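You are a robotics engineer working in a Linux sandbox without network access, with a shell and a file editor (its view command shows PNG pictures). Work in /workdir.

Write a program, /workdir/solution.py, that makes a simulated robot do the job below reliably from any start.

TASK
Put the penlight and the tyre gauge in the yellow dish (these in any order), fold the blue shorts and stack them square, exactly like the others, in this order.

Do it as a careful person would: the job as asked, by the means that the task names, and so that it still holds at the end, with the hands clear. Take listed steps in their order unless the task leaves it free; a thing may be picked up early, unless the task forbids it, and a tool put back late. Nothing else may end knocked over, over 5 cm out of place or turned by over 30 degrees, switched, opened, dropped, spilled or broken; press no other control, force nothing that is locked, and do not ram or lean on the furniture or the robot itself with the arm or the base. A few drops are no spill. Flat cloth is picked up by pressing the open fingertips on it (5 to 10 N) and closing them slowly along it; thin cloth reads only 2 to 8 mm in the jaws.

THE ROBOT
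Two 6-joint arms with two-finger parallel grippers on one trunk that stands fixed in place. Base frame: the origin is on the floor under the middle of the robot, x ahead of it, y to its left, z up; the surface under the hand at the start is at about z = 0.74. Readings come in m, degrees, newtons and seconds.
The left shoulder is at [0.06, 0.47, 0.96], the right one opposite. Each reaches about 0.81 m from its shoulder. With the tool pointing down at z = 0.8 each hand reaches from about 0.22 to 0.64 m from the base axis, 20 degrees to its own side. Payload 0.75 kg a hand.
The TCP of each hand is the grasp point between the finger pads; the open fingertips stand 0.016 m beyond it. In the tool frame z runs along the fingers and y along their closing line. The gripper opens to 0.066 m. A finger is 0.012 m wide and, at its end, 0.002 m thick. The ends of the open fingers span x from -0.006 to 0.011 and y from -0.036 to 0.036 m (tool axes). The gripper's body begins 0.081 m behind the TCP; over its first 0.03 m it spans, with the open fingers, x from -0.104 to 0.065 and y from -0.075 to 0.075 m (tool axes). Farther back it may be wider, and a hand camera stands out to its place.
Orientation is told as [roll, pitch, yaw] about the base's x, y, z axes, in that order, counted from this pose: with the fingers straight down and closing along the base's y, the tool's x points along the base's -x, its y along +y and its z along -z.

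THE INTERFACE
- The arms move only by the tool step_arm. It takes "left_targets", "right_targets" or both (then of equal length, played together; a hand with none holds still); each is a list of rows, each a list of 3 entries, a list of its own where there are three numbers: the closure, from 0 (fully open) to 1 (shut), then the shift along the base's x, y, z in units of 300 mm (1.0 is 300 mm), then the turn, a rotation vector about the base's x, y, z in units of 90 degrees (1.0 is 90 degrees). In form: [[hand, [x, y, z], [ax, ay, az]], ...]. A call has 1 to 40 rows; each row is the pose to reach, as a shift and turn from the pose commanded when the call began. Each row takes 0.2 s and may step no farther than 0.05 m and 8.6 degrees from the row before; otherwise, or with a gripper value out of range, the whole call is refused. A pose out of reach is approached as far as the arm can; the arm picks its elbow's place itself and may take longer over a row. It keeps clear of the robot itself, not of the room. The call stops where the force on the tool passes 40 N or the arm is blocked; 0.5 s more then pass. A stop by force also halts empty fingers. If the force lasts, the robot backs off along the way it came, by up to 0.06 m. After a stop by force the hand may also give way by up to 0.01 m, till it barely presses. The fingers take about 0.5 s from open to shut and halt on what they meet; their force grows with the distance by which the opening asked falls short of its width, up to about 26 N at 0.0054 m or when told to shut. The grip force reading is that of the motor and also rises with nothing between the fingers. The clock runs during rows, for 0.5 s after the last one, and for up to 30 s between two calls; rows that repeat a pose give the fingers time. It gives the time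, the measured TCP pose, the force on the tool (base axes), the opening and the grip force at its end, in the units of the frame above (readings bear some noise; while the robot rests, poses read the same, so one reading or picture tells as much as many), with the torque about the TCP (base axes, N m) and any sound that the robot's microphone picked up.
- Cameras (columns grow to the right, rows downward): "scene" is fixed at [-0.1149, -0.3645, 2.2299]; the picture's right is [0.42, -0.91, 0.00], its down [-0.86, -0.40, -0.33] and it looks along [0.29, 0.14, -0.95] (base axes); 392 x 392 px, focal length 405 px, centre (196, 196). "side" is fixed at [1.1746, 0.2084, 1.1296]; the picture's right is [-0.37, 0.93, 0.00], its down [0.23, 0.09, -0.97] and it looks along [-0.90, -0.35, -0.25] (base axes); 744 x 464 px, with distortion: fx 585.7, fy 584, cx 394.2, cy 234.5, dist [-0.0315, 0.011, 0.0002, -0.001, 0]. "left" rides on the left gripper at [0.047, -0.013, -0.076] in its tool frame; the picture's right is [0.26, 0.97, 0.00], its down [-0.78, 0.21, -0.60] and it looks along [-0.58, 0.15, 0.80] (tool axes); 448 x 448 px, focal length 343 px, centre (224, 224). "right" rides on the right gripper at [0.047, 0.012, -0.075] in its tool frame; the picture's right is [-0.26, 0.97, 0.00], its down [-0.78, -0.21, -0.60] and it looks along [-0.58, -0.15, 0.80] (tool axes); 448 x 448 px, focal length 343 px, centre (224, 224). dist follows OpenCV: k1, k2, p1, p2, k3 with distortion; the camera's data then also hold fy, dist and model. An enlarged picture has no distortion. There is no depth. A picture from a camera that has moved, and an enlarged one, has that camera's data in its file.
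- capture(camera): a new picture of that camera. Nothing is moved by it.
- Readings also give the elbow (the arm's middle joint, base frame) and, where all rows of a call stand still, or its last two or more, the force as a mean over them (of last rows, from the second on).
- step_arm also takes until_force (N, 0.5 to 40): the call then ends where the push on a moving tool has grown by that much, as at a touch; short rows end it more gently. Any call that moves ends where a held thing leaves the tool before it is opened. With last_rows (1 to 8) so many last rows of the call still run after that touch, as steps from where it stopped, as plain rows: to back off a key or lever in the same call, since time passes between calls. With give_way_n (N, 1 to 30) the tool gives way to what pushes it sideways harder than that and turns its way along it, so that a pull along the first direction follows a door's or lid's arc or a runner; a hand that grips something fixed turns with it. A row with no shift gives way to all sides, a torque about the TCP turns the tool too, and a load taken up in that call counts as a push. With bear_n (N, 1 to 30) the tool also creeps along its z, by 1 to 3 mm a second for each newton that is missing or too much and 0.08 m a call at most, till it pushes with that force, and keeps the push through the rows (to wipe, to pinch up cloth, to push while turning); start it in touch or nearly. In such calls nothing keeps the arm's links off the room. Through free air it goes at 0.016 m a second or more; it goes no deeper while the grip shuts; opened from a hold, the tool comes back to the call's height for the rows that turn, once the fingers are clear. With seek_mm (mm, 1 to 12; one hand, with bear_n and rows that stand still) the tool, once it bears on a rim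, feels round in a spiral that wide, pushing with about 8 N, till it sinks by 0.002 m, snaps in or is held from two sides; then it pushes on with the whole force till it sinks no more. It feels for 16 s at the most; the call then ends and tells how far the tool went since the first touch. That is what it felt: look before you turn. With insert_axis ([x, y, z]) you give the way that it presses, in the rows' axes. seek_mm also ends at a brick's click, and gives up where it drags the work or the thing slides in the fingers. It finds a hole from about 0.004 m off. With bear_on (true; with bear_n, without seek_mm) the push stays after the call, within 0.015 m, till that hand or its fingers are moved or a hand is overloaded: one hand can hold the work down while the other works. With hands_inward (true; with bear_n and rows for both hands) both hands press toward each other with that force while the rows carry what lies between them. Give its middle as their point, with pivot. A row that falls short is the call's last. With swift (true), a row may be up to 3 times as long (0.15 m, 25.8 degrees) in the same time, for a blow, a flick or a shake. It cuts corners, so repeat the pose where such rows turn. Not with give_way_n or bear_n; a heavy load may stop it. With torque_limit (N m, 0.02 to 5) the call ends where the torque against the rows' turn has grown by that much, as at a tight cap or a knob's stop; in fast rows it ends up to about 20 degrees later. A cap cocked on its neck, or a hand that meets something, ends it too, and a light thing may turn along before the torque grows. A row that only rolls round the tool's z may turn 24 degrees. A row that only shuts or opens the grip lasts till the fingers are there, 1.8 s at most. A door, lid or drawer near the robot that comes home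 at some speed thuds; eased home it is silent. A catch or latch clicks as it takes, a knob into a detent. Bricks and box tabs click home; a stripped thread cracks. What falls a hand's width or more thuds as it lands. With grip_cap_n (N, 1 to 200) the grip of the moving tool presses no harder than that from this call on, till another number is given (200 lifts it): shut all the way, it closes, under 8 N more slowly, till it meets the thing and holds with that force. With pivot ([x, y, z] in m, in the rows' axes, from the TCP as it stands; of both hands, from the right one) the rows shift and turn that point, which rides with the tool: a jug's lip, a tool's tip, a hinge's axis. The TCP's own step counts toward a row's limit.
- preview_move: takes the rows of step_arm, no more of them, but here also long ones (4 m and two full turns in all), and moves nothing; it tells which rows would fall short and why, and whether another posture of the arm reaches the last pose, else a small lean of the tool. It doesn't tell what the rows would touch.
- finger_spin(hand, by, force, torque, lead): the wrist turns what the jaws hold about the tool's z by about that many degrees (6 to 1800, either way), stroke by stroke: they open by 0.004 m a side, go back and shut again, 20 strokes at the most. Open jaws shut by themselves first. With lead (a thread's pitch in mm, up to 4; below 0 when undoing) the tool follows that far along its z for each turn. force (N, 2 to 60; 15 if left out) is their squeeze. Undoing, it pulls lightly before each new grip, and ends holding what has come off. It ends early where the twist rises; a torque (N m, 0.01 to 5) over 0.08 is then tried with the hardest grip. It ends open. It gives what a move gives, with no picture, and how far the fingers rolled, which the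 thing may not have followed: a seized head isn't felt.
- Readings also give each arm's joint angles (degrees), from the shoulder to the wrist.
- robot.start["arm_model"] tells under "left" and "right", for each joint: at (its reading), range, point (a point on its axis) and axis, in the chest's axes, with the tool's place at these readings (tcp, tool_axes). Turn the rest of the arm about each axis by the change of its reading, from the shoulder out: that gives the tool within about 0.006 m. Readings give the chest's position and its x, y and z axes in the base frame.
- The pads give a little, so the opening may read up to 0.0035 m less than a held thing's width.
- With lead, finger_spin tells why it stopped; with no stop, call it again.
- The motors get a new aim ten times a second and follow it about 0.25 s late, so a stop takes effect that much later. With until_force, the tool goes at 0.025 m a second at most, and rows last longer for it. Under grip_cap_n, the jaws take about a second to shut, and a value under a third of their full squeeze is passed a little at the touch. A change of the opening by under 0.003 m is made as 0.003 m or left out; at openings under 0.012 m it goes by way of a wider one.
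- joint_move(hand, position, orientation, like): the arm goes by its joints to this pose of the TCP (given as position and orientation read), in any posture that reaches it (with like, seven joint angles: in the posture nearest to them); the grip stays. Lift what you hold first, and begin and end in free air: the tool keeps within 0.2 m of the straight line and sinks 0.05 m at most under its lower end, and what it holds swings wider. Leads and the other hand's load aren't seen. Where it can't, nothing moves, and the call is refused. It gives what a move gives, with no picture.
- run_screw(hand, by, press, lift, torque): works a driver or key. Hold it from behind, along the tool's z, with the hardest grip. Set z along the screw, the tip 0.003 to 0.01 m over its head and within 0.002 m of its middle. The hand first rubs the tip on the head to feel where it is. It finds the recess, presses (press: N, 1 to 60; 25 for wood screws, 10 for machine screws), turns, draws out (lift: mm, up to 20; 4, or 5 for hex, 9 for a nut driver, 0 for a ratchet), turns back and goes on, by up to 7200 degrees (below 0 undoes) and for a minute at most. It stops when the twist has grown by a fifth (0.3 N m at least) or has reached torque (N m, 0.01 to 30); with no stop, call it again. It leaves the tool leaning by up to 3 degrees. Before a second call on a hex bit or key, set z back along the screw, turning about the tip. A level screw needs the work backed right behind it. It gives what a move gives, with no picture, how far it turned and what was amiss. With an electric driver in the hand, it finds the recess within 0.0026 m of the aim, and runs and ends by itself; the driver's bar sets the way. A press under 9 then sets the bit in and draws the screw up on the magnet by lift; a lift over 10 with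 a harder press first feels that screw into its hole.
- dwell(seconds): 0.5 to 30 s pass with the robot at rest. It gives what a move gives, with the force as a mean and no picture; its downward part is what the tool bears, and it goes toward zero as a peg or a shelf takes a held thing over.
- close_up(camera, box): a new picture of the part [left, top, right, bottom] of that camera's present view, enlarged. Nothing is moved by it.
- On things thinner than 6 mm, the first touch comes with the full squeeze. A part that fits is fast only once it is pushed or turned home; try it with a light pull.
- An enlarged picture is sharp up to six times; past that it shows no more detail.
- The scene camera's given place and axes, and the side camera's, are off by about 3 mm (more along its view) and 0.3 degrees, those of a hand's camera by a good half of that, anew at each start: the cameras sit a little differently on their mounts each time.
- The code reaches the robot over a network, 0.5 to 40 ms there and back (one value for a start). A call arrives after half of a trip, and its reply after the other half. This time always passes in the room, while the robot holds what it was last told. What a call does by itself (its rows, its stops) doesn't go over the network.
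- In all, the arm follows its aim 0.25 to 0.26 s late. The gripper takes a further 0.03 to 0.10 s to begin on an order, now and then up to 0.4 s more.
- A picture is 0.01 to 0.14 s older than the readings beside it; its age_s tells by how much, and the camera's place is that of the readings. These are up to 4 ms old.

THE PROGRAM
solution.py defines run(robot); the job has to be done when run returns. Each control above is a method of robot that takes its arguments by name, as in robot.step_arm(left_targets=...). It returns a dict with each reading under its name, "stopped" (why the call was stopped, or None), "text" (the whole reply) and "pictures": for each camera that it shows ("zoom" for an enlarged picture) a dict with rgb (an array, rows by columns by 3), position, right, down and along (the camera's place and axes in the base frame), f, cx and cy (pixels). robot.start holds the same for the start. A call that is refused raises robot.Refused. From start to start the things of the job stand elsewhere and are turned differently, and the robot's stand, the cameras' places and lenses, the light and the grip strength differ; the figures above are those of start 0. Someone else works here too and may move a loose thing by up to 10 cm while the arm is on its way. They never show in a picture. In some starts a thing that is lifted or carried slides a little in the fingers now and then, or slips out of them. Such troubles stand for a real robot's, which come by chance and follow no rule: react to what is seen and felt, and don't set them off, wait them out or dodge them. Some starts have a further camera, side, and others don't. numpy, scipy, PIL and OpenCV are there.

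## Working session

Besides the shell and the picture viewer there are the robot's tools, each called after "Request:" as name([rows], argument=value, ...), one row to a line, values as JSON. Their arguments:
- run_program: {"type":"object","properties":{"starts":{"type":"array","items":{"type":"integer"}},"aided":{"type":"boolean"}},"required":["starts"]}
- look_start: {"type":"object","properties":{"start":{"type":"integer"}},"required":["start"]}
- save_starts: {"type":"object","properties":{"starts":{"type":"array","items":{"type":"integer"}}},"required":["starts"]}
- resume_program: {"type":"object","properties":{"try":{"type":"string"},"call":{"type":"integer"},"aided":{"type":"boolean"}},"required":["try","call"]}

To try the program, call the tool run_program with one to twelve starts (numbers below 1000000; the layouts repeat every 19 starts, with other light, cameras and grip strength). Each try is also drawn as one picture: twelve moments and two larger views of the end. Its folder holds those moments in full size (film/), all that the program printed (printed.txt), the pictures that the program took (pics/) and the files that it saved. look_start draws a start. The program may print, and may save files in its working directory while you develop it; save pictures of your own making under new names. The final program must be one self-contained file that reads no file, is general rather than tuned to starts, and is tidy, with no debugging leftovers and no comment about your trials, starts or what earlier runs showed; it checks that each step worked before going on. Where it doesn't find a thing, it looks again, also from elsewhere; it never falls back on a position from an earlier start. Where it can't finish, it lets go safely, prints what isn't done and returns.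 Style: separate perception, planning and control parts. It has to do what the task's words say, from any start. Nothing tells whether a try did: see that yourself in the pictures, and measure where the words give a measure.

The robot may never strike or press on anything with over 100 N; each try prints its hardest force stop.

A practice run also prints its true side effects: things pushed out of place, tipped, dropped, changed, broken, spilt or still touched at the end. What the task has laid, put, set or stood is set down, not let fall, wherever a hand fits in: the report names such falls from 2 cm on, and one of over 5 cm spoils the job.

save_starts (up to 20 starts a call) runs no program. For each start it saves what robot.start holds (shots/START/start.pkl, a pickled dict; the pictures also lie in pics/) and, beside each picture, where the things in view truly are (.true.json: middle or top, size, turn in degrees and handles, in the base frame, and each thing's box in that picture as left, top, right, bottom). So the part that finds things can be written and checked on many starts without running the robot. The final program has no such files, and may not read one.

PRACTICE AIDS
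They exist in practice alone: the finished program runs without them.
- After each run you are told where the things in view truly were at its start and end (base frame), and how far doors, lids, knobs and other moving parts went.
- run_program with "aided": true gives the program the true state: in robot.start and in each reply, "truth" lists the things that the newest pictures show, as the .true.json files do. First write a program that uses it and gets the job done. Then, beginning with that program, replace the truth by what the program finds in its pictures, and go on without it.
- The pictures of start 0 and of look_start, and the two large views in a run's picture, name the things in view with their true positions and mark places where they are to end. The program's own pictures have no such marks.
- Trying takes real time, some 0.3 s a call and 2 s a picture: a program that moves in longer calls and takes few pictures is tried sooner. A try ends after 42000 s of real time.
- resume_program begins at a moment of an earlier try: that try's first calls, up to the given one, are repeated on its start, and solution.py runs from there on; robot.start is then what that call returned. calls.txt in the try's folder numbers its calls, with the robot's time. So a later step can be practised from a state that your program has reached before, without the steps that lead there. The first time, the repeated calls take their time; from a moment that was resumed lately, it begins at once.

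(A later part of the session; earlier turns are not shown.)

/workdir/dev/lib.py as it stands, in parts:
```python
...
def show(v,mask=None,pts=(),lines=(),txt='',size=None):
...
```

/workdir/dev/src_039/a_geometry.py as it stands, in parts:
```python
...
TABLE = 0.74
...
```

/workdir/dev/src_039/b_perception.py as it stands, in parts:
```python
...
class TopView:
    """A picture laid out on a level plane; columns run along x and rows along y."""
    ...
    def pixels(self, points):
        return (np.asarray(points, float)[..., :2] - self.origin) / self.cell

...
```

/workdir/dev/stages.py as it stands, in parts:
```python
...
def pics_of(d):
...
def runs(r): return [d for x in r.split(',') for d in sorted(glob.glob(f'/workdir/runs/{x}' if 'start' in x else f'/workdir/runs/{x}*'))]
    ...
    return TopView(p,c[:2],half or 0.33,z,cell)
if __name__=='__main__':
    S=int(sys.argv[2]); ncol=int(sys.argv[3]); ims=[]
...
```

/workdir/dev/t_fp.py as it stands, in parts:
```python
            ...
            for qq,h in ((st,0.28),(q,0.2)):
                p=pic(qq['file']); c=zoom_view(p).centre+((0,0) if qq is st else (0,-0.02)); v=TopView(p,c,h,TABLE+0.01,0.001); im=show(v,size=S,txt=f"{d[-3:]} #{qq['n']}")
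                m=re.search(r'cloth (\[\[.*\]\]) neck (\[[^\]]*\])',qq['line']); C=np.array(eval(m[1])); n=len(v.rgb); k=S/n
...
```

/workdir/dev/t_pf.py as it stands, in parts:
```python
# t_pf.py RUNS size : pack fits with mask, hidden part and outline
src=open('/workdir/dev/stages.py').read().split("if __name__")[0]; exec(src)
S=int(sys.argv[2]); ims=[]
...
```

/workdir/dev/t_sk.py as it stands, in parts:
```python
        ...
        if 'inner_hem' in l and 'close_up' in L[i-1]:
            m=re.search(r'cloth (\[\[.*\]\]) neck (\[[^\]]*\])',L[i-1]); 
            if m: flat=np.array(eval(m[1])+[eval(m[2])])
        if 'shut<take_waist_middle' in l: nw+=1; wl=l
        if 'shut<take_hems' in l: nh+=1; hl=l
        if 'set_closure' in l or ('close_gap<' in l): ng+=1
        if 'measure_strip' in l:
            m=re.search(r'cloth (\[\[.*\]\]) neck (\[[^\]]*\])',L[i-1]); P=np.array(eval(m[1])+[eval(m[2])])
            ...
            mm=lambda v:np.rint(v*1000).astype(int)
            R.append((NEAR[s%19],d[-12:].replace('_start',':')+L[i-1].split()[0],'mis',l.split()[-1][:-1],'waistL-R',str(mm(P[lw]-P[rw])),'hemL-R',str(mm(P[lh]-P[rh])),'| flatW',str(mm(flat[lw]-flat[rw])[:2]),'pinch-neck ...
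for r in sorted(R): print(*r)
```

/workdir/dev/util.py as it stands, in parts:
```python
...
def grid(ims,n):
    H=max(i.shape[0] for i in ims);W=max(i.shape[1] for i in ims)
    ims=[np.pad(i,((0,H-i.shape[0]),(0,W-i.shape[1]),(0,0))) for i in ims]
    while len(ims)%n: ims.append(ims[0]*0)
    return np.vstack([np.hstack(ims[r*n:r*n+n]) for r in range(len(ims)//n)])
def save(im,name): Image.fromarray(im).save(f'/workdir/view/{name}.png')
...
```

```bash
cd /workdir; awk '/^#440 /,/^#600 /' runs/039_start274/log.txt | cut -c1-230 | sed -n 1,175p | grep -v "_bear\|lower<" | head -150
```

```text
#440 [631.7 rt5925] stretch<stretch | l [0.48  0.292 1.144] e[  6  -5 -16] F[ 6 -4  2] o0.0032 g19 y-20 t3 | r [ 0.479 -0.292  1.151] e[ 5  5 -9] F[6 4 4] o0.0025 g25 y20 t3
#441 [632.6 rt5931] stretch<stretch | l [0.48  0.303 1.144] e[  6  -6 -16] F[ 6 -4  3] o0.0032 g19 y-20 t3 | r [ 0.479 -0.305  1.151] e[ 5  5 -9] F[7 4 3] o0.0025 g26 y20 t3
   = span 0.6 0.608
#442 [635.0 rt5947] lay<trail | l [0.338 0.264 1.276] e[  9  -6 -10] F[ 1 -1 -4] o0.0032 g19 y-20 t18 | r [ 0.336 -0.224  1.28 ] e[ 7  6 -5] F[ 1 -1 -4] o0.0025 g25 y20 t19
#443 [639.9 rt5978] lay<trail | l [0.722 0.27  0.792] e[-7  0 -8] F[-6  2  1] o0.0032 g19 y-20 t34 | r [ 0.72  -0.232  0.796] e[-8 -2 -4] F[-7 -2  1] o0.0025 g25 y20 t39
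#444 close_up scene cloth [[0.719, 0.271, 0.775], [0.711, -0.237, 0.774], [0.628, 0.131, 0.783], [0.485, 0.251, 0.754]] neck [0.64, 0.176, 0.742] open 0.36 top 0.807
   = trails_broadly False
   = trailing_corner ([0.48, 0.246], [0.868, -0.497], 0.6645866)
#445 [643.4 rt6005] hand_over<take_waistband | l [0.458 0.082 1.315] e[ 14  -8 -25] F[ 0  0 -4] o0.0032 g19 y-45 t77 | r [ 0.446 -0.143  0.997] e[  2  -2 -17] F[ 0  0 -2] o0.0025 g25 y41 t2
#446 [644.7 rt6013] hand_over<take_waistband | r [ 0.444 -0.142  1.   ] e[  0  -2 -13] F[4 3 0] o0.0452 g0 y41 t2
#447 [649.4 rt6035] park<hand_over | r [ 0.11  -0.731  1.004] e[ 0 -1  4] F[ 1 -3  1] o0.0452 g0 y-45 t1
STAGE tail
#448 [651.5 rt6046] brush<draw_out_tail | l [0.436 0.008 1.461] e[ 7 -8 -9] F[ 0 -2 -1] o0.0032 g19 y-52 t109
#449 [654.3 rt6062] brush<draw_out_tail | l [0.438 0.295 1.281] e[ 9 -5 -9] F[ 3 -2  0] o0.0032 g19 y-25 t69
#450 close_up scene cloth [[0.444, 0.289, 1.264], [0.488, 0.012, 0.758], [0.463, 0.133, 0.748], [0.483, 0.316, 0.832]] neck [0.361, 0.252, 0.75] open 0.19 top 1.294
   = farthest_tip ([0.493, 0.007], [0.201, 0.98], 0.7159199)
#451 [660.1 rt6091] hover<pinch_tip | r [0.492 0.007 0.805] e[-5 -6 -1] F[-4 -4  2] o0.0452 g0 y93 t44
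#452 capture right
   = tip_near None
#453 [661.6 rt6100] press<pinch | r [0.498 0.012 0.754] e[-2 -5 10] F[-10 -13  12] o0.046 g2 y93 t45
#454 [662.5 rt6105] shut<pinch | r [0.495 0.015 0.753] e[-5 -2  9] F[-4 -3  1] o0.0025 g25 y93 t45
    joints right [37.6, 65.1, 0.0, 52.1, 52.2, 48.4, -86.6]
    >> stopped in row 1 (right hand): the force on the tool passed its limit at 40 N (the readings are from after the stop); the commande
#455 [663.2 rt6110] shut<pinch | r [0.495 0.015 0.753] e[0 0 0] F[-4 -3  0] o0.0025 g25 y93 t45
#456 [664.1 rt6115] pinch<snatch | r [0.493 0.013 0.761] e[ -3  -2 -17] F[ 4  3 -2] o0.0025 g24 y93 t44
STAGE trail
#457 [666.9 rt6132] spreads_wide<draw_out | l [0.48  0.293 1.152] e[ 6 -4 -8] F[-6  2 -6] o0.0032 g19 y-20 t4 | r [ 0.479 -0.29   1.173] e[ 5  7 13] F[-4 -1 -5] o0.0025 g25 y22 t5
#458 [667.6 rt6136] stretch<stretch | l [0.484 0.301 1.14 ] e[ 10  -8 -19] F[ 5 -3  3] o0.0032 g19 y-20 t3 | r [ 0.486 -0.3    1.158] e[12  9 -2] F[7 3 4] o0.0025 g25 y21 t3
   = span 0.6 0.602
#459 [670.0 rt6149] lay<trail | l [0.343 0.262 1.269] e[ 14  -8 -16] F[ 0  0 -3] o0.0032 g19 y-20 t18 | r [ 0.338 -0.223  1.292] e[9 7 7] F[ 0 -1 -4] o0.0025 g24 y21 t19
#460 [675.0 rt6177] lay<trail | l [0.726 0.268 0.786] e[ -2  -2 -14] F[-7  2  1] o0.0032 g19 y-20 t33 | r [ 0.726 -0.228  0.804] e[-2  2  4] F[-7 -2  2] o0.0022 g24 y21 t39
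#461 close_up scene cloth [[0.723, 0.269, 0.768], [0.719, -0.227, 0.813], [0.352, -0.155, 0.75], [0.36, 0.209, 0.751]] neck [0.349, 0.025, 0.742] open 0.72 top 0.816
   = trails_broadly True
STAGE drawin
#462 [678.6 rt6198] lay<trail | l [0.709 0.266 1.263] e[  9  -4 -17] F[-6  2 -6] o0.0032 g19 y-20 t78 | r [ 0.711 -0.222  1.283] e[11  8  3] F[-4 -1 -2] o0.0022 g25 y20 t85
#463 [684.0 rt6227] lay<trail | l [0.478 0.269 0.788] e[-1 -1 -7] F[-3  2  1] o0.0032 g19 y-20 t2 | r [ 0.477 -0.229  0.808] e[-2  1 13] F[-4 -2  1] o0.0022 g25 y21 t1
#464 [685.3 rt6234] release<draw_in | l [0.478 0.269 0.787] e[-1 -1 -8] F[ 2  0 -1] o0.0445 g0 y-20 t1 | r [ 0.478 -0.228  0.807] e[-1  2 12] F[-3 -2  2] o0.0445 g0 y21 t1
#465 [686.2 rt6239] withdraw<release | l [0.478 0.27  0.849] e[ -1   0 -26] F[ 0  0 -1] o0.0445 g0 y-20 t3 | r [ 0.478 -0.229  0.868] e[-1  1 -7] F[ 0  0 -1] o0.0445 g0 y21 t2
#466 [690.6 rt6247] park<look_at_shorts | l [0.117 0.729 0.991] e[ 7 -1 -9] F[2 3 0] o0.0445 g0 y45 t2 | r [ 0.117 -0.73   1.012] e[ 7  0 12] F[ 2 -3  1] o0.0445 g0 y-44 t1
#467 close_up scene cloth [[0.459, 0.269, 0.779], [0.452, -0.207, 0.781], [0.668, -0.173, 0.749], [0.685, 0.194, 0.751]] neck [0.676, 0.009, 0.746] open 0.61 top 0.791
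   = waistband_ends {'left': array([0.679, 0.194]), 'right': array([ 0.661, -0.171])}
STAGE ends
#468 [696.0 rt6250] hover<take_waist_ends | l [0.645 0.192 0.806] e[-5  2 -1] F[-3  3  0] o0.0415 g0 y-2 t34 | r [ 0.629 -0.165  0.804] e[-4 -1 -4] F[-5 -3  1] o0.0398 g0 y-2 t31
#469 capture left
   = tip_near ([0.682, 0.194], [-0.847, -0.532], 0.7370948)
#470 capture right
   = tip_near ([0.67, -0.18], [-0.756, 0.654], 0.71548617)
#471 [697.5 rt6256] press<pinch | l [0.656 0.185 0.762] e[ 1 -3 17] F[-6  3 12] o0.0413 g0 y-3 t36 | r [ 0.64  -0.163  0.757] e[ 0  4 11] F[-6 -3 11] o0.0395 g0 y-2 t33
#472 [699.2 rt6268] _roll_level<press | l [0.651 0.188 0.761] e[-1 -4 15] F[-8  3 13] o0.0415 g0 y-1 t36 | r [ 0.636 -0.167  0.756] e[-3  3 10] F[-14  -5  15] o0.0403 g2 y-3 t33
#473 [701.0 rt6281] _roll_level<press | l [0.653 0.191 0.762] e[ 1 -2 16] F[-5  3 12] o0.0415 g0 y-2 t36 | r [ 0.639 -0.169  0.757] e[ 0  2 10] F[-5 -3  9] o0.0395 g0 y-3 t33
#474 [702.7 rt6294] _roll_level<press | l [0.651 0.189 0.761] e[ 0 -3 15] F[-5  3 12] o0.0415 g0 y-2 t36 | r [ 0.637 -0.167  0.756] e[-1  3 10] F[-9 -5 12] o0.04 g0 y-3 t33
#475 [704.8 rt6313] shut<pinch | l [0.65  0.184 0.762] e[-1 -9 16] F[-4 -1 11] o0.003 g25 y-2 t37 | r [ 0.637 -0.157  0.757] e[-1 13 10] F[-2  2  8] o0.004 g25 y-3 t34
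#476 [705.9 rt6323] pinch<take_waist_ends | l [0.639 0.183 0.763] e[-11  -1 -24] F[ 1 -2 -1] o0.003 g25 y-3 t33 | r [ 0.627 -0.155  0.757] e[-10   2 -24] F[ 0  2 -1] o0.004 g25 y-2 t31
#477 [708.9 rt6344] take_waist_ends<take_waistband | l [0.464 0.146 1.299] e[ 4 -4 -1] F[-3  3 -6] o0.0027 g25 y-20 t49 | r [ 0.463 -0.146  1.3  ] e[3 4 0] F[-4 -4 -7] o0.004 g25 y20 t50
#478 [709.6 rt6348] stretch<stretch | l [0.47  0.149 1.285] e[ 10 -13 -15] F[ 4 -5  4] o0.0027 g24 y-20 t47 | r [ 0.469 -0.149  1.283] e[  9  13 -17] F[5 4 3] o0.004 g25 y20 t48
#479 [710.3 rt6352] stretch<stretch | l [0.469 0.16  1.285] e[  9 -14 -15] F[ 4 -4  4] o0.0027 g25 y-20 t47 | r [ 0.468 -0.161  1.285] e[  8  13 -15] F[4 5 4] o0.004 g25 y20 t48
#480 [711.0 rt6356] stretch<stretch | l [0.468 0.172 1.286] e[  8 -14 -15] F[ 4 -6  4] o0.0027 g25 y-20 t47 | r [ 0.468 -0.172  1.284] e[  8  14 -15] F[5 5 4] o0.004 g24 y20 t48
#481 [711.8 rt6360] stretch<stretch | l [0.465 0.175 1.284] e[  5 -23 -17] F[  4 -10   4] o0.0027 g25 y-21 t47 | r [ 0.465 -0.175  1.281] e[  5  23 -19] F[ 5 10  3] o0.004 g25 y21 t48
#482 [712.5 rt6365] stretch<stretch | l [0.465 0.175 1.283] e[  5 -19 -17] F[ 0 -5 -3] o0.0027 g25 y-21 t47 | r [ 0.464 -0.175  1.283] e[  4  19 -17] F[-1  4 -5] o0.004 g25 y21 t48
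   = span 0.395 0.35
#483 capture scene cloth [[0.419, 0.233, 0.844], [0.422, -0.235, 0.85], [0.488, -0.169, 1.305], [0.501, 0.172, 1.287]] neck [0.506, -0.013, 1.246] open 0.16 top 1.313
STAGE ended True
STAGE hung 
STAGE lay
#484 [714.9 rt6382] lay<lay_flat | l [0.346 0.252 1.261] e[ 7 -9 -4] F[ 3 -3  1] o0.0027 g25 y-20 t13 | r [ 0.34  -0.085  1.264] e[ 1  5 -1] F[-3 -3 -6] o0.004 g25 y21 t34
#485 [721.3 rt6430] lay<lay_flat | l [0.635 0.251 0.775] e[ -7 -10   0] F[ 2 -3  1] o0.0027 g24 y-20 t9 | r [ 0.634 -0.085  0.77 ] e[-8  5 -5] F[-4  0  1] o0.004 g25 y21 t34
#486 close_up scene cloth [[0.364, 0.362, 0.741], [0.359, -0.163, 0.754], [0.661, -0.078, 0.784], [0.668, 0.255, 0.762]] neck [0.663, 0.078, 0.744] open 0.57 top 0.792
   = inner_hem_corners [[0.364, 0.019], [0.352, 0.127]]
#487 [723.3 rt6443] release<lay_flat | l [0.637 0.258 0.773] e[-5 -3 -2] F[ 2 -1  0] o0.0445 g0 y-20 t9 | r [ 0.633 -0.083  0.769] e[-9  7 -6] F[3 3 0] o0.0447 g0 y21 t34
#488 [724.3 rt6447] withdraw<release | l [0.626 0.262 0.828] e[ -6  -1 -26] F[ 4 -1 -1] o0.0445 g0 y-20 t7 | r [ 0.608 -0.105  0.818] e[ -4   2 -26] F[ 5  4 -2] o0.0447 g0 y21 t33
STAGE flat
#489 [729.9 rt6449] park<look_at_shorts | l [0.11  0.73  1.002] e[0 0 2] F[0 3 0] o0.0445 g0 y45 t2 | r [ 0.112 -0.728  1.   ] e[2 2 0] F[ 1 -4  1] o0.0447 g0 y-44 t1
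#490 close_up scene cloth [[0.364, 0.362, 0.741], [0.359, -0.163, 0.754], [0.669, -0.097, 0.754], [0.668, 0.261, 0.751]] neck [0.664, 0.078, 0.744] open 0.58 top 0.774
   = inner_hem_corners [[0.364, 0.019], [0.352, 0.127]]
#491 [735.4 rt6452] hover<take_waist_middle | l [0.612 0.086 0.812] e[-4  1 -3] F[-4  4  2] o0.0445 g0 y-4 t42
#492 [737.0 rt6457] press<pinch | l [0.62  0.079 0.762] e[ 1 -6 19] F[-4  4 13] o0.0445 g0 y-4 t44
#493 [738.7 rt6471] _roll_level<press | l [0.617 0.085 0.762] e[ 0 -4 19] F[-5  4 15] o0.0447 g0 y-4 t44
#494 [740.4 rt6484] _roll_level<press | l [0.618 0.088 0.762] e[ 2 -1 19] F[-6  3 13] o0.0447 g0 y-4 t44
#495 [742.1 rt6495] _roll_level<press | l [0.617 0.086 0.761] e[ 3 -2 18] F[-4  4 13] o0.0445 g1 y-4 t45
#496 [743.8 rt6507] shut<pinch | l [0.618 0.084 0.762] e[ 3 -4 19] F[-4  4 11] o0.005 g16 y-4 t45
#497 [744.9 rt6515] pinch<take_waist_middle | l [0.61  0.088 0.763] e[ -7   4 -24] F[1 0 0] o0.005 g16 y-4 t42
#498 [746.3 rt6524] take_waist_middle<take_centre_line | l [0.619 0.084 0.858] e[ -7   0 -36] F[-1 -1 -3] o0.0047 g16 y-4 t32
#499 [752.4 rt6554] hover<hover_at_hems | r [0.37  0.07  0.816] e[-1 -1 -2] F[-1 -2  1] o0.0655 g0 y12 t28
#500 [753.1 rt6557] refind_hems<take_hems | r [0.333 0.068 0.79 ] e[  0  -4 -22] F[ 2  6 -1] o0.0655 g0 y12 t28
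#501 capture right
   = refind_hem_corners [[0.368, 0.0], [0.352, 0.112]]
#502 [754.1 rt6562] hover<hover_at_hems | r [0.37  0.084 0.802] e[ -4  -4 -15] F[-2 -3  0] o0.0655 g0 y24 t31
#503 [755.6 rt6570] press<close_gap | r [0.373 0.09  0.755] e[-1 -1  8] F[ -8 -14  14] o0.066 g2 y23 t33
#504 [757.5 rt6579] _roll_level<press | r [0.372 0.093 0.758] e[ 0  2 11] F[ -8 -15  14] o0.064 g0 y25 t33
#505 [759.2 rt6588] _roll_level<press | r [0.369 0.091 0.756] e[-3  3  9] F[ -7 -11  13] o0.0645 g0 y25 t33
#506 [761.0 rt6598] _roll_level<press | r [0.37  0.089 0.755] e[-3  2  8] F[ -8 -12  12] o0.0645 g0 y24 t33
#507 [761.9 rt6603] close_gap<take_hems | r [0.369 0.091 0.755] e[-4  5  8] F[-7 -9 11] o0.025 g1 y24 t33
#508 [762.6 rt6606] close_gap<take_hems | r [0.369 0.08  0.763] e[ -5  -3 -26] F[ 2  6 -1] o0.0245 g0 y24 t31
#509 [763.3 rt6610] close_gap<take_hems | r [0.371 0.086 0.793] e[ -4  -5 -30] F[ 0  0 -2] o0.0245 g0 y25 t31
#510 [764.2 rt6615] refind_hems<take_hems | r [0.334 0.041 0.791] e[ -1  -3 -21] F[2 5 0] o0.066 g0 y24 t31
#511 capture right
   = refind_hem_corners [[0.372, -0.003], [0.352, 0.105]]
#512 [765.6 rt6623] hover<hover_at_hems | r [0.382 0.018 0.818] e[-2  1 -2] F[-3 -4  0] o0.066 g0 y24 t9
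#513 [767.1 rt6634] press<close_gap | r [0.38  0.019 0.757] e[1 2 6] F[-1  0  6] o0.066 g0 y24 t9
#515 [769.5 rt6652] _roll_level<press | r [0.376 0.016 0.756] e[-1  0 11] F[ -6 -10  16] o0.0648 g0 y25 t10
#516 [771.2 rt6665] _roll_level<press | r [0.377 0.02  0.756] e[-1  4 12] F[-3 -4 12] o0.066 g0 y24 t10
#517 [772.9 rt6677] _roll_level<press | r [0.379 0.017 0.756] e[ 1  2 11] F[-2 -4 12] o0.066 g0 y24 t10
#518 [773.9 rt6684] close_gap<take_hems | r [0.381 0.017 0.756] e[ 4  2 12] F[ 1 -2 14] o0.0255 g2 y24 t10
#519 [774.6 rt6689] close_gap<take_hems | r [0.371 0.011 0.764] e[ -3  -5 -24] F[ 3  6 -2] o0.0248 g0 y24 t9
#520 [775.3 rt6693] close_gap<take_hems | r [0.374 0.018 0.795] e[ -6  -5 -28] F[ 0 -1 -2] o0.0248 g0 y24 t9
#521 [776.2 rt6697] refind_hems<take_hems | r [0.342 0.062 0.81 ] e[-1  0 -4] F[-3 -7  1] o0.0655 g0 y24 t9
#522 capture right
   = refind_hem_corners [[0.366, 0.019], [0.352, 0.111]]
#523 [778.2 rt6708] press<close_gap | r [0.377 0.042 0.756] e[0 2 5] F[-1 -2  9] o0.0655 g0 y24 t10
#526 [781.2 rt6730] close_gap<take_hems | r [0.382 0.043 0.756] e[ 4  3 13] F[-1 -4 12] o0.026 g2 y24 t10
#527 [782.0 rt6735] close_gap<take_hems | r [0.37  0.032 0.76 ] e[ -2  -5 -26] F[ 4  6 -2] o0.0255 g0 y24 t9
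#528 [782.7 rt6739] close_gap<take_hems | r [0.375 0.041 0.8  ] e[ -3  -4 -26] F[-1 -1 -2] o0.0255 g0 y24 t9
#529 [783.7 rt6745] refind_hems<take_hems | r [0.34  0.075 0.81 ] e[ 1 -1 -4] F[ 0 -2  1] o0.066 g0 y24 t9
#530 capture right
   = refind_hem_corners [[0.35, 0.033], [0.355, 0.111]]
#531 [785.2 rt6753] hover<hover_at_hems | r [0.362 0.049 0.793] e[ -2  -5 -25] F[ 2  5 -2] o0.066 g0 y4 t24
#532 [786.8 rt6761] press<close_gap | r [0.368 0.06  0.76 ] e[ 2  2 10] F[-4 -6 11] o0.066 g0 y4 t25
#533 [788.5 rt6771] _roll_level<press | r [0.363 0.056 0.76 ] e[-1  1 10] F[ -7 -14  14] o0.0638 g0 y5 t25
#534 [790.2 rt6781] _roll_level<press | r [0.363 0.057 0.758] e[-2  2  8] F[-4 -5 10] o0.0653 g0 y5 t25
#535 [791.9 rt6791] _roll_level<press | r [0.365 0.056 0.758] e[-1  3  8] F[-2 -4  8] o0.066 g0 y5 t25
#537 [793.6 rt6801] close_gap<take_hems | r [0.369 0.057 0.758] e[ 3  4 12] F[ 0  0 11] o0.025 g1 y4 t26
#538 [794.3 rt6804] close_gap<take_hems | r [0.36  0.046 0.76 ] e[ -1  -4 -26] F[ 3  6 -2] o0.0248 g0 y5 t24
#539 [795.0 rt6808] close_gap<take_hems | r [0.363 0.053 0.795] e[ -2  -5 -29] F[ 0  0 -2] o0.0248 g0 y5 t24
#540 [796.2 rt6813] refind_hems<take_hems | r [0.329 0.084 0.81 ] e[-1  0 -3] F[-2 -7  1] o0.066 g0 y4 t25
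#541 capture right
   = refind_hem_corners [[0.366, 0.053], [0.364, 0.114]]
#542 [797.2 rt6818] hover<hover_at_hems | r [0.37  0.069 0.791] e[ -5  -3 -26] F[ 3  6 -2] o0.066 g0 y12 t31
#543 [798.7 rt6826] press<close_gap | r [0.379 0.078 0.759] e[ 0  3 11] F[-2 -6 12] o0.066 g0 y12 t33
#544 [800.4 rt6834] _roll_level<press | r [0.376 0.073 0.76 ] e[ 0  0 12] F[ -8 -15  17] o0.064 g0 y13 t33
#545 [802.1 rt6843] _roll_level<press | r [0.375 0.075 0.758] e[-1  3 11] F[-6 -8 12] o0.066 g0 y13 t33
#546 [803.9 rt6852] _roll_level<press | r [0.373 0.072 0.759] e[-2  1 12] F[ -8 -15  15] o0.0643 g0 y13 t33
#547 [804.8 rt6858] close_gap<take_hems | r [0.376 0.075 0.759] e[ 1  4 11] F[-2 -2 10] o0.0255 g1 y13 t34
#548 [805.5 rt6863] close_gap<take_hems | r [0.371 0.064 0.76 ] e[ -3  -4 -26] F[ 2  7 -2] o0.0253 g0 y13 t32
#549 [806.2 rt6868] close_gap<take_hems | r [0.373 0.071 0.791] e[ -5  -6 -32] F[ 0  0 -2] o0.0253 g0 y13 t32
#550 [807.4 rt6873] refind_hems<take_hems | r [0.337 0.092 0.805] e[-3 -1 -7] F[-2 -7  1] o0.0658 g0 y13 t32
#551 capture right
   = refind_hem_corners [[0.365, 0.07], [0.364, 0.115]]
#552 [808.4 rt6878] hover<hover_at_hems | r [0.367 0.088 0.791] e[ -5  -3 -25] F[ 2  7 -1] o0.0658 g0 y12 t39
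#553 [809.9 rt6886] press<close_gap | r [0.379 0.098 0.76 ] e[ 1  4 14] F[-3 -7 13] o0.066 g0 y12 t42
#554 [811.6 rt6896] _roll_level<press | r [0.379 0.098 0.76 ] e[ 1  4 14] F[-3 -7 12] o0.066 g1 y12 t42
#555 [813.3 rt6907] _roll_level<press | r [0.375 0.093 0.759] e[ 1  3 13] F[ -6 -11  14] o0.065 g0 y12 t42
#556 [815.0 rt6917] _roll_level<press | r [0.374 0.093 0.759] e[ 1  4 14] F[-4 -6 12] o0.066 g1 y13 t42
#557 [816.4 rt6925] close_gap<take_hems | r [0.378 0.094 0.76 ] e[ 4  5 14] F[-2 -6 12] o0.029 g1 y12 t42
#558 [817.1 rt6930] close_gap<take_hems | r [0.37  0.083 0.76 ] e[  1  -3 -22] F[3 6 0] o0.0285 g0 y13 t40
#559 [817.8 rt6935] close_gap<take_hems | r [0.37  0.088 0.785] e[ -3  -7 -32] F[ 0 -1 -2] o0.0285 g0 y13 t40
#560 [818.5 rt6938] refind_hems<take_hems | r [0.337 0.086 0.784] e[ -1  -6 -26] F[ 2  7 -2] o0.0655 g0 y13 t40
#561 capture right
   = refind_hem_corners [[0.358, 0.092], [0.358, 0.114]]
#562 [819.5 rt6944] hover<hover_at_hems | r [0.362 0.095 0.788] e[ -4  -5 -28] F[ 3  6 -3] o0.0655 g0 y20 t39
#563 [821.0 rt6951] press<pinch | r [0.378 0.106 0.758] e[ 1  3 13] F[-3 -6 12] o0.0658 g0 y21 t42
```

```bash
cd /workdir; sed -i "s/if 'shut<take_waist_middle' in l: nw+=1; wl=l/if 'shut<pinch' in l: sl=l\n        if 'pinch<take_waist_middle' in l: nw+=1; wl=sl/; s/if 'shut<take_hems' in l: nh+=1; hl=l/if 'pinch<take_hems' in l: nh+=1; hl=sl\n        if '= refind_hem' in l: hc=l.split('corners')[1]/; s/if 'set_closure' in l or ('close_gap<' in l): ng+=1/if '= refind_hem' in l: ng+=1/; s/'gaps',ng/'looks',ng,str(mm(np.array(eval(hc))-h[0][:2]).ravel())/; s/03\[6-9\]/03[7-9]/" dev/t_sk.py; python3 dev/t_sk.py
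```

```text
Traceback (most recent call last):
  File "/workdir/dev/t_sk.py", line 25, in <module>
    R.append((NEAR[s%19],d[-12:].replace('_start',':')+L[i-1].split()[0],'mis',l.split()[-1][:-1],'waistL-R',str(mm(P[lw]-P[rw])),'hemL-R',str(mm(P[lh]-P[rh])),'| flatW',str(mm(flat[lw]-flat[rw])[:2]),'pinch-neck',str(mm(w[0]-flat[4])[:2]),*w[1:],'n',nw,'| hem',*h[1:],'n',nh,'looks',ng,str(mm(np.array(eval(hc))-h[0][:2]).ravel())))
                                                                                                                                                                                                                                                                                                                    ^^
NameError: name 'hc' is not defined. Did you mean: 'hl'?
```

```bash
cd /workdir; sed -i "s/if '= refind_hem' in l: hc=/if '_hem_corners \[' in l: hc=/" dev/t_sk.py; python3 dev/t_sk.py
```

```text
0.185 037:234#279 mis 0.016 waistL-R [-10 -42  -4] hemL-R [-69 195  -6] | flatW [ -5 357] pinch-neck [-49  -3] 0.0037 -9 46 n 1 | hem 0.004 -15 5 n 2 looks 0 [-37   9 -13  37]
0.185 037:234#518 mis 0.012 waistL-R [ -2 -26 -22] hemL-R [-60 167   0] | flatW [-12 356] pinch-neck [-49  -1] 0.0047 -10 46 n 1 | hem 0.0037 -35 4 n 3 looks 0 [-51  -5   1  48]
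0.185 037:239#278 mis 0.008 waistL-R [ 41 -17  -4] hemL-R [ 15 -12 -10] | flatW [ 15 283] pinch-neck [  5 -20] 0.007 0 35 n 1 | hem 0.0034 -22 3 n 1 looks 0 [-23  -7 -17   0]
0.185 037:239#602 mis 0.012 waistL-R [ -8 -48  18] hemL-R [-32 250 -12] | flatW [-13 352] pinch-neck [-54  -3] 0.0051 -9 45 n 1 | hem 0.0043 3 25 n 3 looks 0 [13 18 55 31]
0.185 037:246#272 mis 0.007 waistL-R [  9 -32  -3] hemL-R [ 20 -20  -5] | flatW [-43 319] pinch-neck [-50 -18] 0.0041 -5 46 n 1 | hem 0.0038 -40 19 n 2 looks 0 [-24  -3 -24   4]
0.185 038:248#344 mis 0.007 waistL-R [ 25  57 -26] hemL-R [ 64  23 -20] | flatW [ -3 356] pinch-neck [-36   3] 0.0066 -5 46 n 1 | hem 0.004 11 25 n 3 looks 5 [-45  -1 -15  -1]
0.185 038:252#278 mis 0.021 waistL-R [-28 -71   1] hemL-R [ -99 -174   14] | flatW [ -3 352] pinch-neck [-36  11] 0.0046 -3 43 n 1 | hem 0.0035 2 22 n 1 looks 3 [-10 -12 -21 -12]
0.185 038:252#407 mis 0.004 waistL-R [-40  14  -8] hemL-R [-32  18 -10] | flatW [ 10 361] pinch-neck [-37   8] 0.005 -7 48 n 1 | hem 0.0037 5 26 n 1 looks 4 [-28 -12 -13  -5]
0.185 038:256#260 mis 0.004 waistL-R [ -2 -16 -22] hemL-R [-18 -21   0] | flatW [ -3 354] pinch-neck [-53   1] 0.0057 -4 46 n 1 | hem 0.0065 -2 22 n 1 looks 3 [-12  -8 -16  -8]
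0.185 038:265#257 mis 0.004 waistL-R [  8  10 -30] hemL-R [ -9  -1 -12] | flatW [  2 357] pinch-neck [-51  -8] 0.0048 -5 46 n 1 | hem 0.0037 -5 25 n 1 looks 3 [-33  -2  -7  -2]
0.185 039:284#247 mis 0.004 waistL-R [-20  10 -29] hemL-R [-34   5 -10] | flatW [ 10 358] pinch-neck [-42   0] 0.005 -10 46 n 1 | hem 0.0037 5 26 n 1 looks 3 [-30  -6 -14   1]
0.235 037:228#253 mis 0.004 waistL-R [-13   0 -18] hemL-R [-56 -16  -8] | flatW [-14 311] pinch-neck [-49   7] 0.0034 -6 46 n 1 | hem 0.0056 18 30 n 2 looks 0 [-12 -28  11 -26]
0.235 037:242#260 mis 0.003 waistL-R [  7  20 -32] hemL-R [ 28   6 -25] | flatW [ -1 354] pinch-neck [-45  11] 0.0051 -4 41 n 1 | hem 0.0039 7 30 n 1 looks 0 [-37  -9 -32  -2]
0.235 037:242#452 mis 0.004 waistL-R [ 19  -8 -26] hemL-R [-24 -21 -16] | flatW [-17 352] pinch-neck [-46 -14] 0.0057 -4 45 n 1 | hem 0.0039 2 22 n 1 looks 0 [-19  -4 -11   0]
0.235 037:245#261 mis 0.010 waistL-R [-15 -51  -2] hemL-R [  5 -20 -35] | flatW [-18 349] pinch-neck [-53  -4] 0.0076 -5 42 n 1 | hem 0.0039 -5 21 n 1 looks 0 [-16  -4 -13  -2]
0.235 037:245#378 mis 0.006 waistL-R [-54  52   3] hemL-R [24 48  9] | flatW [-10 346] pinch-neck [-49  -4] 0.0064 -6 46 n 1 | hem 0.0039 17 37 n 1 looks 0 [-54  -8 -55  11]
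0.235 037:245#575 mis 0.006 waistL-R [-40 -23  -5] hemL-R [-35 -24   2] | flatW [-15 345] pinch-neck [-54  -5] 0.0053 -6 42 n 1 | hem 0.0048 -13 21 n 1 looks 0 [-33 -28 -53 -18]
0.235 038:259#306 mis 0.003 waistL-R [ 17  -2 -25] hemL-R [  8  -3 -21] | flatW [  7 359] pinch-neck [-42   7] 0.0068 -10 47 n 1 | hem 0.0042 8 30 n 1 looks 3 [-20 -10 -14  -7]
0.235 038:263#247 mis 0.004 waistL-R [ 12  25 -22] hemL-R [15 11 -4] | flatW [  1 349] pinch-neck [-47   3] 0.0045 -5 46 n 1 | hem 0.0036 15 30 n 1 looks 3 [-44  -6 -18  -4]
0.235 039:266#490 mis 0.003 waistL-R [-23   9 -30] hemL-R [-19  17 -36] | flatW [ -9 358] pinch-neck [-46  -9] 0.0085 -5 46 n 1 | hem 0.0035 0 22 n 1 looks 4 [-21 -12 -13  -8]
0.235 039:280#233 mis 0.008 waistL-R [ -2   8 -14] hemL-R [  3 -16 -13] | flatW [ -7 354] pinch-neck [-53  -7] 0.0078 1 42 n 1 | hem 0.004 2 26 n 1 looks 2 [-19  -3 -11  -3]
0.235 039:280#426 mis 0.013 waistL-R [-36  11  12] hemL-R [-64 235  -1] | flatW [  7 357] pinch-neck [-54  -1] 0.0041 -4 42 n 1 | hem 0.0036 4 30 n 1 looks 3 [-18  -8 -10  -8]
0.235 039:280#565 mis 0.005 waistL-R [ 25  26 -32] hemL-R [39 10  6] | flatW [ -1 349] pinch-neck [-56   1] 0.0037 -6 46 n 1 | hem 0.0042 19 33 n 1 looks 4 [-37  -2 -16  -2]
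0.285 037:238#244 mis 0.004 waistL-R [-33  22 -14] hemL-R [-8 -6  2] | flatW [ -7 367] pinch-neck [-44  -2] 0.0047 -5 46 n 1 | hem 0.0032 12 30 n 1 looks 0 [  3 -12  12  -5]
0.285 037:238#398 mis 0.006 waistL-R [-34  31 -16] hemL-R [11 38  2] | flatW [ -7 361] pinch-neck [-40  -7] 0.0054 -11 50 n 1 | hem 0.0043 4 34 n 2 looks 0 [-29  -9 -23  39]
0.285 037:243#254 mis 0.006 waistL-R [-36  34 -19] hemL-R [ 14  21 -10] | flatW [  4 355] pinch-neck [-44   7] 0.0095 -5 42 n 1 | hem 0.01 22 38 n 1 looks 0 [ -4  -2 -19   2]
0.285 037:243#412 mis 0.005 waistL-R [-20  26 -20] hemL-R [ 6 26  3] | flatW [-10 351] pinch-neck [-41  -5] 0.0078 -5 46 n 1 | hem 0.005 28 37 n 2 looks 0 [-14  -4 -13  10]
0.285 038:251#254 mis 0.005 waistL-R [-60  16   5] hemL-R [ 0 13  0] | flatW [-18 356] pinch-neck [-43   4] 0.006 -10 46 n 1 | hem 0.0043 -14 13 n 1 looks 3 [-22 -12 -19  -9]
0.285 038:254#304 mis 0.005 waistL-R [ 13  10 -22] hemL-R [  8  17 -18] | flatW [ -2 355] pinch-neck [-45   1] 0.0046 -3 46 n 1 | hem 0.0038 14 30 n 1 looks 2 [-29  -1 -17  -1]
0.285 039:270#307 mis 0.005 waistL-R [-33  28 -15] hemL-R [  7  18 -23] | flatW [-14 360] pinch-neck [-44 -11] 0.005 -5 46 n 1 | hem 0.0036 11 26 n 1 looks 9 [-27  -8 -15  -8]
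0.285 039:270#618 mis 0.020 waistL-R [-32  42   6] hemL-R [-26 281 -13] | flatW [ -3 357] pinch-neck [-45  -8] 0.0048 -10 46 n 1 | hem 0.0034 19 33 n 4 looks 10 [-61   1 -23   1]
0.285 039:270#823 mis 0.018 waistL-R [-53 106  -6] hemL-R [-15 270  -1] | flatW [  2 351] pinch-neck [-47 -11] 0.005 -11 45 n 1 | hem 0.0034 16 34 n 3 looks 11 [-55   0 -18   0]
0.285 039:270#951 mis 0.003 waistL-R [-29   6 -18] hemL-R [-35  23  -5] | flatW [-12 341] pinch-neck [-46 -20] 0.0058 -5 45 n 1 | hem 0.0041 1 22 n 1 looks 4 [-22 -12 -18  -4]
0.285 039:273#241 mis 0.004 waistL-R [ 15  10 -25] hemL-R [ 15  -5 -16] | flatW [-18 354] pinch-neck [-40  10] 0.0044 -8 44 n 1 | hem 0.0104 15 33 n 1 looks 2 [-24 -12 -15  -1]
0.285 039:281#247 mis 0.003 waistL-R [-53  16   2] hemL-R [ 6 27 -5] | flatW [ -2 364] pinch-neck [-47   2] 0.0041 -6 42 n 1 | hem 0.0037 22 33 n 1 looks 3 [-29  -8 -21  -8]
0.285 039:281#438 mis 0.007 waistL-R [-38  -1 -14] hemL-R [-47  11  -7] | flatW [-13 357] pinch-neck [-49  -4] 0.0037 -10 46 n 1 | hem 0.0041 12 26 n 1 looks 4 [-11  -9 -20  -9]
0.285 039:281#739 mis 0.004 waistL-R [-36   9   1] hemL-R [ 19 -17 -25] | flatW [ -8 362] pinch-neck [-51  -1] 0.0067 -4 47 n 1 | hem 0.0037 4 35 n 1 looks 5 [-15  -7 -11  -7]
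0.335 037:230#322 mis 0.011 waistL-R [-15   2  -7] hemL-R [ 22  33 -15] | flatW [ -6 359] pinch-neck [-41  -5] 0.0082 -8 46 n 1 | hem 0.0094 21 41 n 1 looks 0 [-12  -3 -19   2]
0.335 037:236#379 mis 0.019 waistL-R [-44  61  -8] hemL-R [ -6 260  -3] | flatW [ -5 365] pinch-neck [-44   2] 0.0044 -11 47 n 1 | hem 0.0037 -28 3 n 2 looks 0 [-38 -25  -1  17]
0.335 037:236#673 mis 0.006 waistL-R [ -4  39 -35] hemL-R [30 38 -5] | flatW [-10 360] pinch-neck [-41  -8] 0.004 -4 48 n 1 | hem 0.0053 20 37 n 1 looks 0 [-12   0 -10   7]
0.335 037:241#335 mis 0.018 waistL-R [-30  49 -28] hemL-R [ 29 188 -12] | flatW [ -9 347] pinch-neck [-46  -1] 0.0046 -5 42 n 1 | hem 0.0036 4 30 n 1 looks 0 [ 65 -13  11   2]
0.335 037:241#552 mis 0.014 waistL-R [-48  33 -22] hemL-R [-78 286 -10] | flatW [  3 360] pinch-neck [-46  10] 0.004 -4 46 n 1 | hem 0.0073 10 37 n 1 looks 0 [-11  -5  -6   0]
0.335 038:249#250 mis 0.006 waistL-R [  4  25 -33] hemL-R [ 36   2 -17] | flatW [-12 353] pinch-neck [-48 -15] 0.0069 -7 47 n 1 | hem 0.0083 8 34 n 1 looks 3 [-16 -10 -14 -10]
0.335 038:255#307 mis 0.004 waistL-R [  3  40 -33] hemL-R [36 19 -4] | flatW [-20 351] pinch-neck [-43  -7] 0.0063 -4 42 n 1 | hem 0.0044 10 29 n 2 looks 7 [-27  -2 -15  -2]
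0.335 038:260#294 mis 0.017 waistL-R [ -9  59 -52] hemL-R [-14 262  -8] | flatW [  3 339] pinch-neck [-35  11] 0.0051 -4 46 n 1 | hem 0.0042 18 38 n 4 looks 6 [-63   2 -21   2]
0.335 039:268#262 mis 0.003 waistL-R [-42 -11   9] hemL-R [-32  -9  -3] | flatW [-24 295] pinch-neck [36 -6] 0.0088 -2 43 n 1 | hem 0.0049 16 33 n 1 looks 2 [ -9 -10 -17 -10]
0.335 039:274#327 mis 0.019 waistL-R [ -6  44 -28] hemL-R [-19 272 -24] | flatW [ -4 345] pinch-neck [-46   3] 0.007 -5 46 n 1 | hem 0.004 11 30 n 4 looks 8 [-71  -2 -16  -2]
0.335 039:274#598 mis 0.006 waistL-R [-39  40 -12] hemL-R [28 52 10] | flatW [ -1 358] pinch-neck [-46   6] 0.005 -4 45 n 1 | hem 0.0035 26 42 n 2 looks 8 [-17  -9 -21  11]
0.335 039:274#756 mis 0.016 waistL-R [ 21  72 -41] hemL-R [-10 277  -5] | flatW [  5 297] pinch-neck [-42 -33] 0.0055 -4 45 n 1 | hem 0.0032 12 34 n 1 looks 1 [-37 -11 -16   9]
0.335 039:274#950 mis 0.006 waistL-R [-14  43 -28] hemL-R [ -8  52 -11] | flatW [-11 332] pinch-neck [-48 -15] 0.0073 -3 45 n 1 | hem 0.0035 22 42 n 2 looks 7 [-19  -1 -20   6]
0.335 039:279#1047 mis 0.005 waistL-R [-49  35   1] hemL-R [-5 41 11] | flatW [ -1 345] pinch-neck [-40   0] 0.0048 -3 45 n 1 | hem 0.0034 7 26 n 1 looks 5 [-16 -11 -14  -4]
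0.335 039:279#345 mis 0.006 waistL-R [-33  57 -12] hemL-R [34 44 -1] | flatW [-12 345] pinch-neck [-41 -10] 0.0048 -3 42 n 1 | hem 0.0042 39 45 n 4 looks 11 [-69   4 -31   4]
0.335 039:279#569 mis 0.006 waistL-R [-34  49 -15] hemL-R [40 42 -3] | flatW [-19 344] pinch-neck [-42 -12] 0.0055 -4 45 n 1 | hem 0.0042 16 37 n 3 looks 9 [-44   0 -19   0]
0.335 039:287#265 mis 0.004 waistL-R [ -7  17 -31] hemL-R [-31  17   1] | flatW [-14 351] pinch-neck [-39  -9] 0.0042 -7 47 n 1 | hem 0.0034 26 42 n 1 looks 4 [-44  -5 -24  -5]
0.335 039:287#674 mis 0.049 waistL-R [39 36 -8] hemL-R [ -10 -104  -16] | flatW [ -1 297] pinch-neck [ 23 -56] 0.0054 -8 45 n 1 | hem 0.0051 45 50 n 1 looks 7 [-68  -4 -41  16]
0.335 039:293#331 mis 0.015 waistL-R [-36  47 -20] hemL-R [-12 242 -16] | flatW [ -2 354] pinch-neck [-44  18] 0.0043 -10 46 n 1 | hem 0.0032 18 41 n 3 looks 9 [-49   1 -18   1]
0.335 039:293#562 mis 0.005 waistL-R [-51  26 -13] hemL-R [17 40 -2] | flatW [ -5 364] pinch-neck [-46  14] 0.0045 -5 46 n 1 | hem 0.0039 2 34 n 1 looks 8 [-20 -16 -10  -8]
0.335 039:293#899 mis 0.005 waistL-R [-35  46 -10] hemL-R [24 43  9] | flatW [ -8 356] pinch-neck [-45  -7] 0.0053 -5 45 n 1 | hem 0.0037 31 40 n 2 looks 7 [-59   4 -27   4]
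0.335 039:298#318 mis 0.009 waistL-R [-28  38 -18] hemL-R [ 3 42  0] | flatW [ -8 355] pinch-neck [-42  -2] 0.007 -5 42 n 1 | hem 0.0046 14 34 n 3 looks 9 [-37   2 -17   2]
0.335 039:298#508 mis 0.008 waistL-R [-39  59 -10] hemL-R [-34  56  -6] | flatW [ -8 356] pinch-neck [-42   1] 0.0074 -3 45 n 1 | hem 0.0036 40 50 n 3 looks 9 [-68   7 -31   7]
0.335 039:298#916 mis 0.023 waistL-R [-79 110 -15] hemL-R [185 182   2] | flatW [ -6 339] pinch-neck [-43   9] 0.0059 -4 46 n 1 | hem 0.0044 28 41 n 4 looks 10 [-57   5 -24   5]
```

```bash
cd /workdir; cat > dev/t_fs.py <<'E'
# flat / strip pairs
src=open('/workdir/dev/stages.py').read().split("if __name__")[0]; exec(src)
ims=[]; S=int(sys.argv[2])
for d in runs(sys.argv[1]):
    for q in pics_of(d):
        if q['cam']!='zoom': continue
        if q['stage']=='flat' and 'inner_hem' in q['next']: st=q
        if 'measure_strip' in q['next']:
            for qq,c in ((st,(0.52,0.085)),(q,(0.52,-0.03))):
                p=pic(qq['file']); v=TopView(p,c,0.3,TABLE+0.01,0.001); im=show(v,size=S,txt='')
                m=re.search(r'cloth (\[\[.*\]\]) neck (\[[^\]]*\])',qq['line']); C=np.array(eval(m[1])+[eval(m[2])]); n=len(v.rgb); k=S/n
                im=np.clip((im.astype(float)-25)*1.45,0,255).astype(np.uint8)
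                for c,name in zip(C,'ABCDN'):
                    pp=tuple(int(round(k*(n-0.5-u))) for u in v.pixels(c)[::-1]); cv2.putText(im,name,(pp[0]-4,pp[1]+4),0,0.45,(255,0,0),1)
                im=im[int(S*.17):int(S*.87)].copy(); cv2.putText(im,f"{d[-3:]} #{qq['n']}",(2,12),0,0.42,(255,0,0),1); ims.append(im)
save(grid(ims,int(sys.argv[3])),'a')
E
python3 dev/t_fs.py 039_start274,039_start279,039_start293,039_start298,039_start287,039_start268,039_start284,039_start273 330 6; head -c 1500 runs/039_start274/calls.txt; ls runs/039_start274; df -h /workdir | tail -1
```

```text
1 3.8 s step_arm
2 3.8 s capture
3 4.1 s capture
4 4.1 s capture
5 4.2 s close_up
6 4.2 s capture
7 4.3 s close_up
8 4.3 s close_up
9 4.3 s close_up
10 4.4 s close_up
11 8.1 s step_arm
12 8.1 s capture
13 8.9 s step_arm
14 9.6 s step_arm
15 10.7 s step_arm
16 11.4 s step_arm
17 12.1 s step_arm
18 13.4 s step_arm
19 14.6 s step_arm
20 17.3 s step_arm
21 18.0 s step_arm
22 19.1 s step_arm
23 19.8 s step_arm
24 20.6 s step_arm
25 21.3 s step_arm
26 22.0 s step_arm
27 23.8 s step_arm
28 24.7 s step_arm
29 30.2 s step_arm
30 30.2 s close_up
31 30.2 s close_up
32 30.2 s close_up
33 35.8 s step_arm
34 35.8 s capture
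35 36.5 s step_arm
36 37.2 s step_arm
37 38.4 s step_arm
38 39.1 s step_arm
39 39.8 s step_arm
40 40.9 s step_arm
41 42.0 s step_arm
42 42.0 s capture
43 43.8 s step_arm
44 43.8 s capture
45 44.5 s step_arm
46 46.2 s step_arm
47 46.2 s capture
48 47.0 s step_arm
49 47.7 s step_arm
50 48.9 s step_arm
51 49.6 s step_arm
52 50.3 s step_arm
53 51.0 s step_arm
54 52.2 s step_arm
55 53.1 s step_arm
56 57.9 s step_arm
57 57.9 s close_up
58 57.9 s close_up
59 57.9 s close_up
60 57.9 s close_up
61 58.0 s close_up
62 58.0 s close_up
63 62.7 s step_arm
64 62.7 s capture
65 63.5 s step_arm
66 64.2 s step_arm
67 65.3 s step_arm
68 66.0 s step_arm
69 66.9 s step_arm
70 68.0 s step_arm
71 70.8 s step_arm
72 71.6 s step_arm
73 72.7 s step_arm
74 73.4 s step_arm
75 74.2 s step_arm
76 75.5 s step_arm
77 76.4 s step_arm
78 81.9 s step_arm
79 81.9 s close_up
80 82.0 s close_up
81 82.0 s clocalls.txt
film
film.png
log.txt
pics
printed.txt
solution.py
/dev/vda        252G  3.0G   79G   4% /
```

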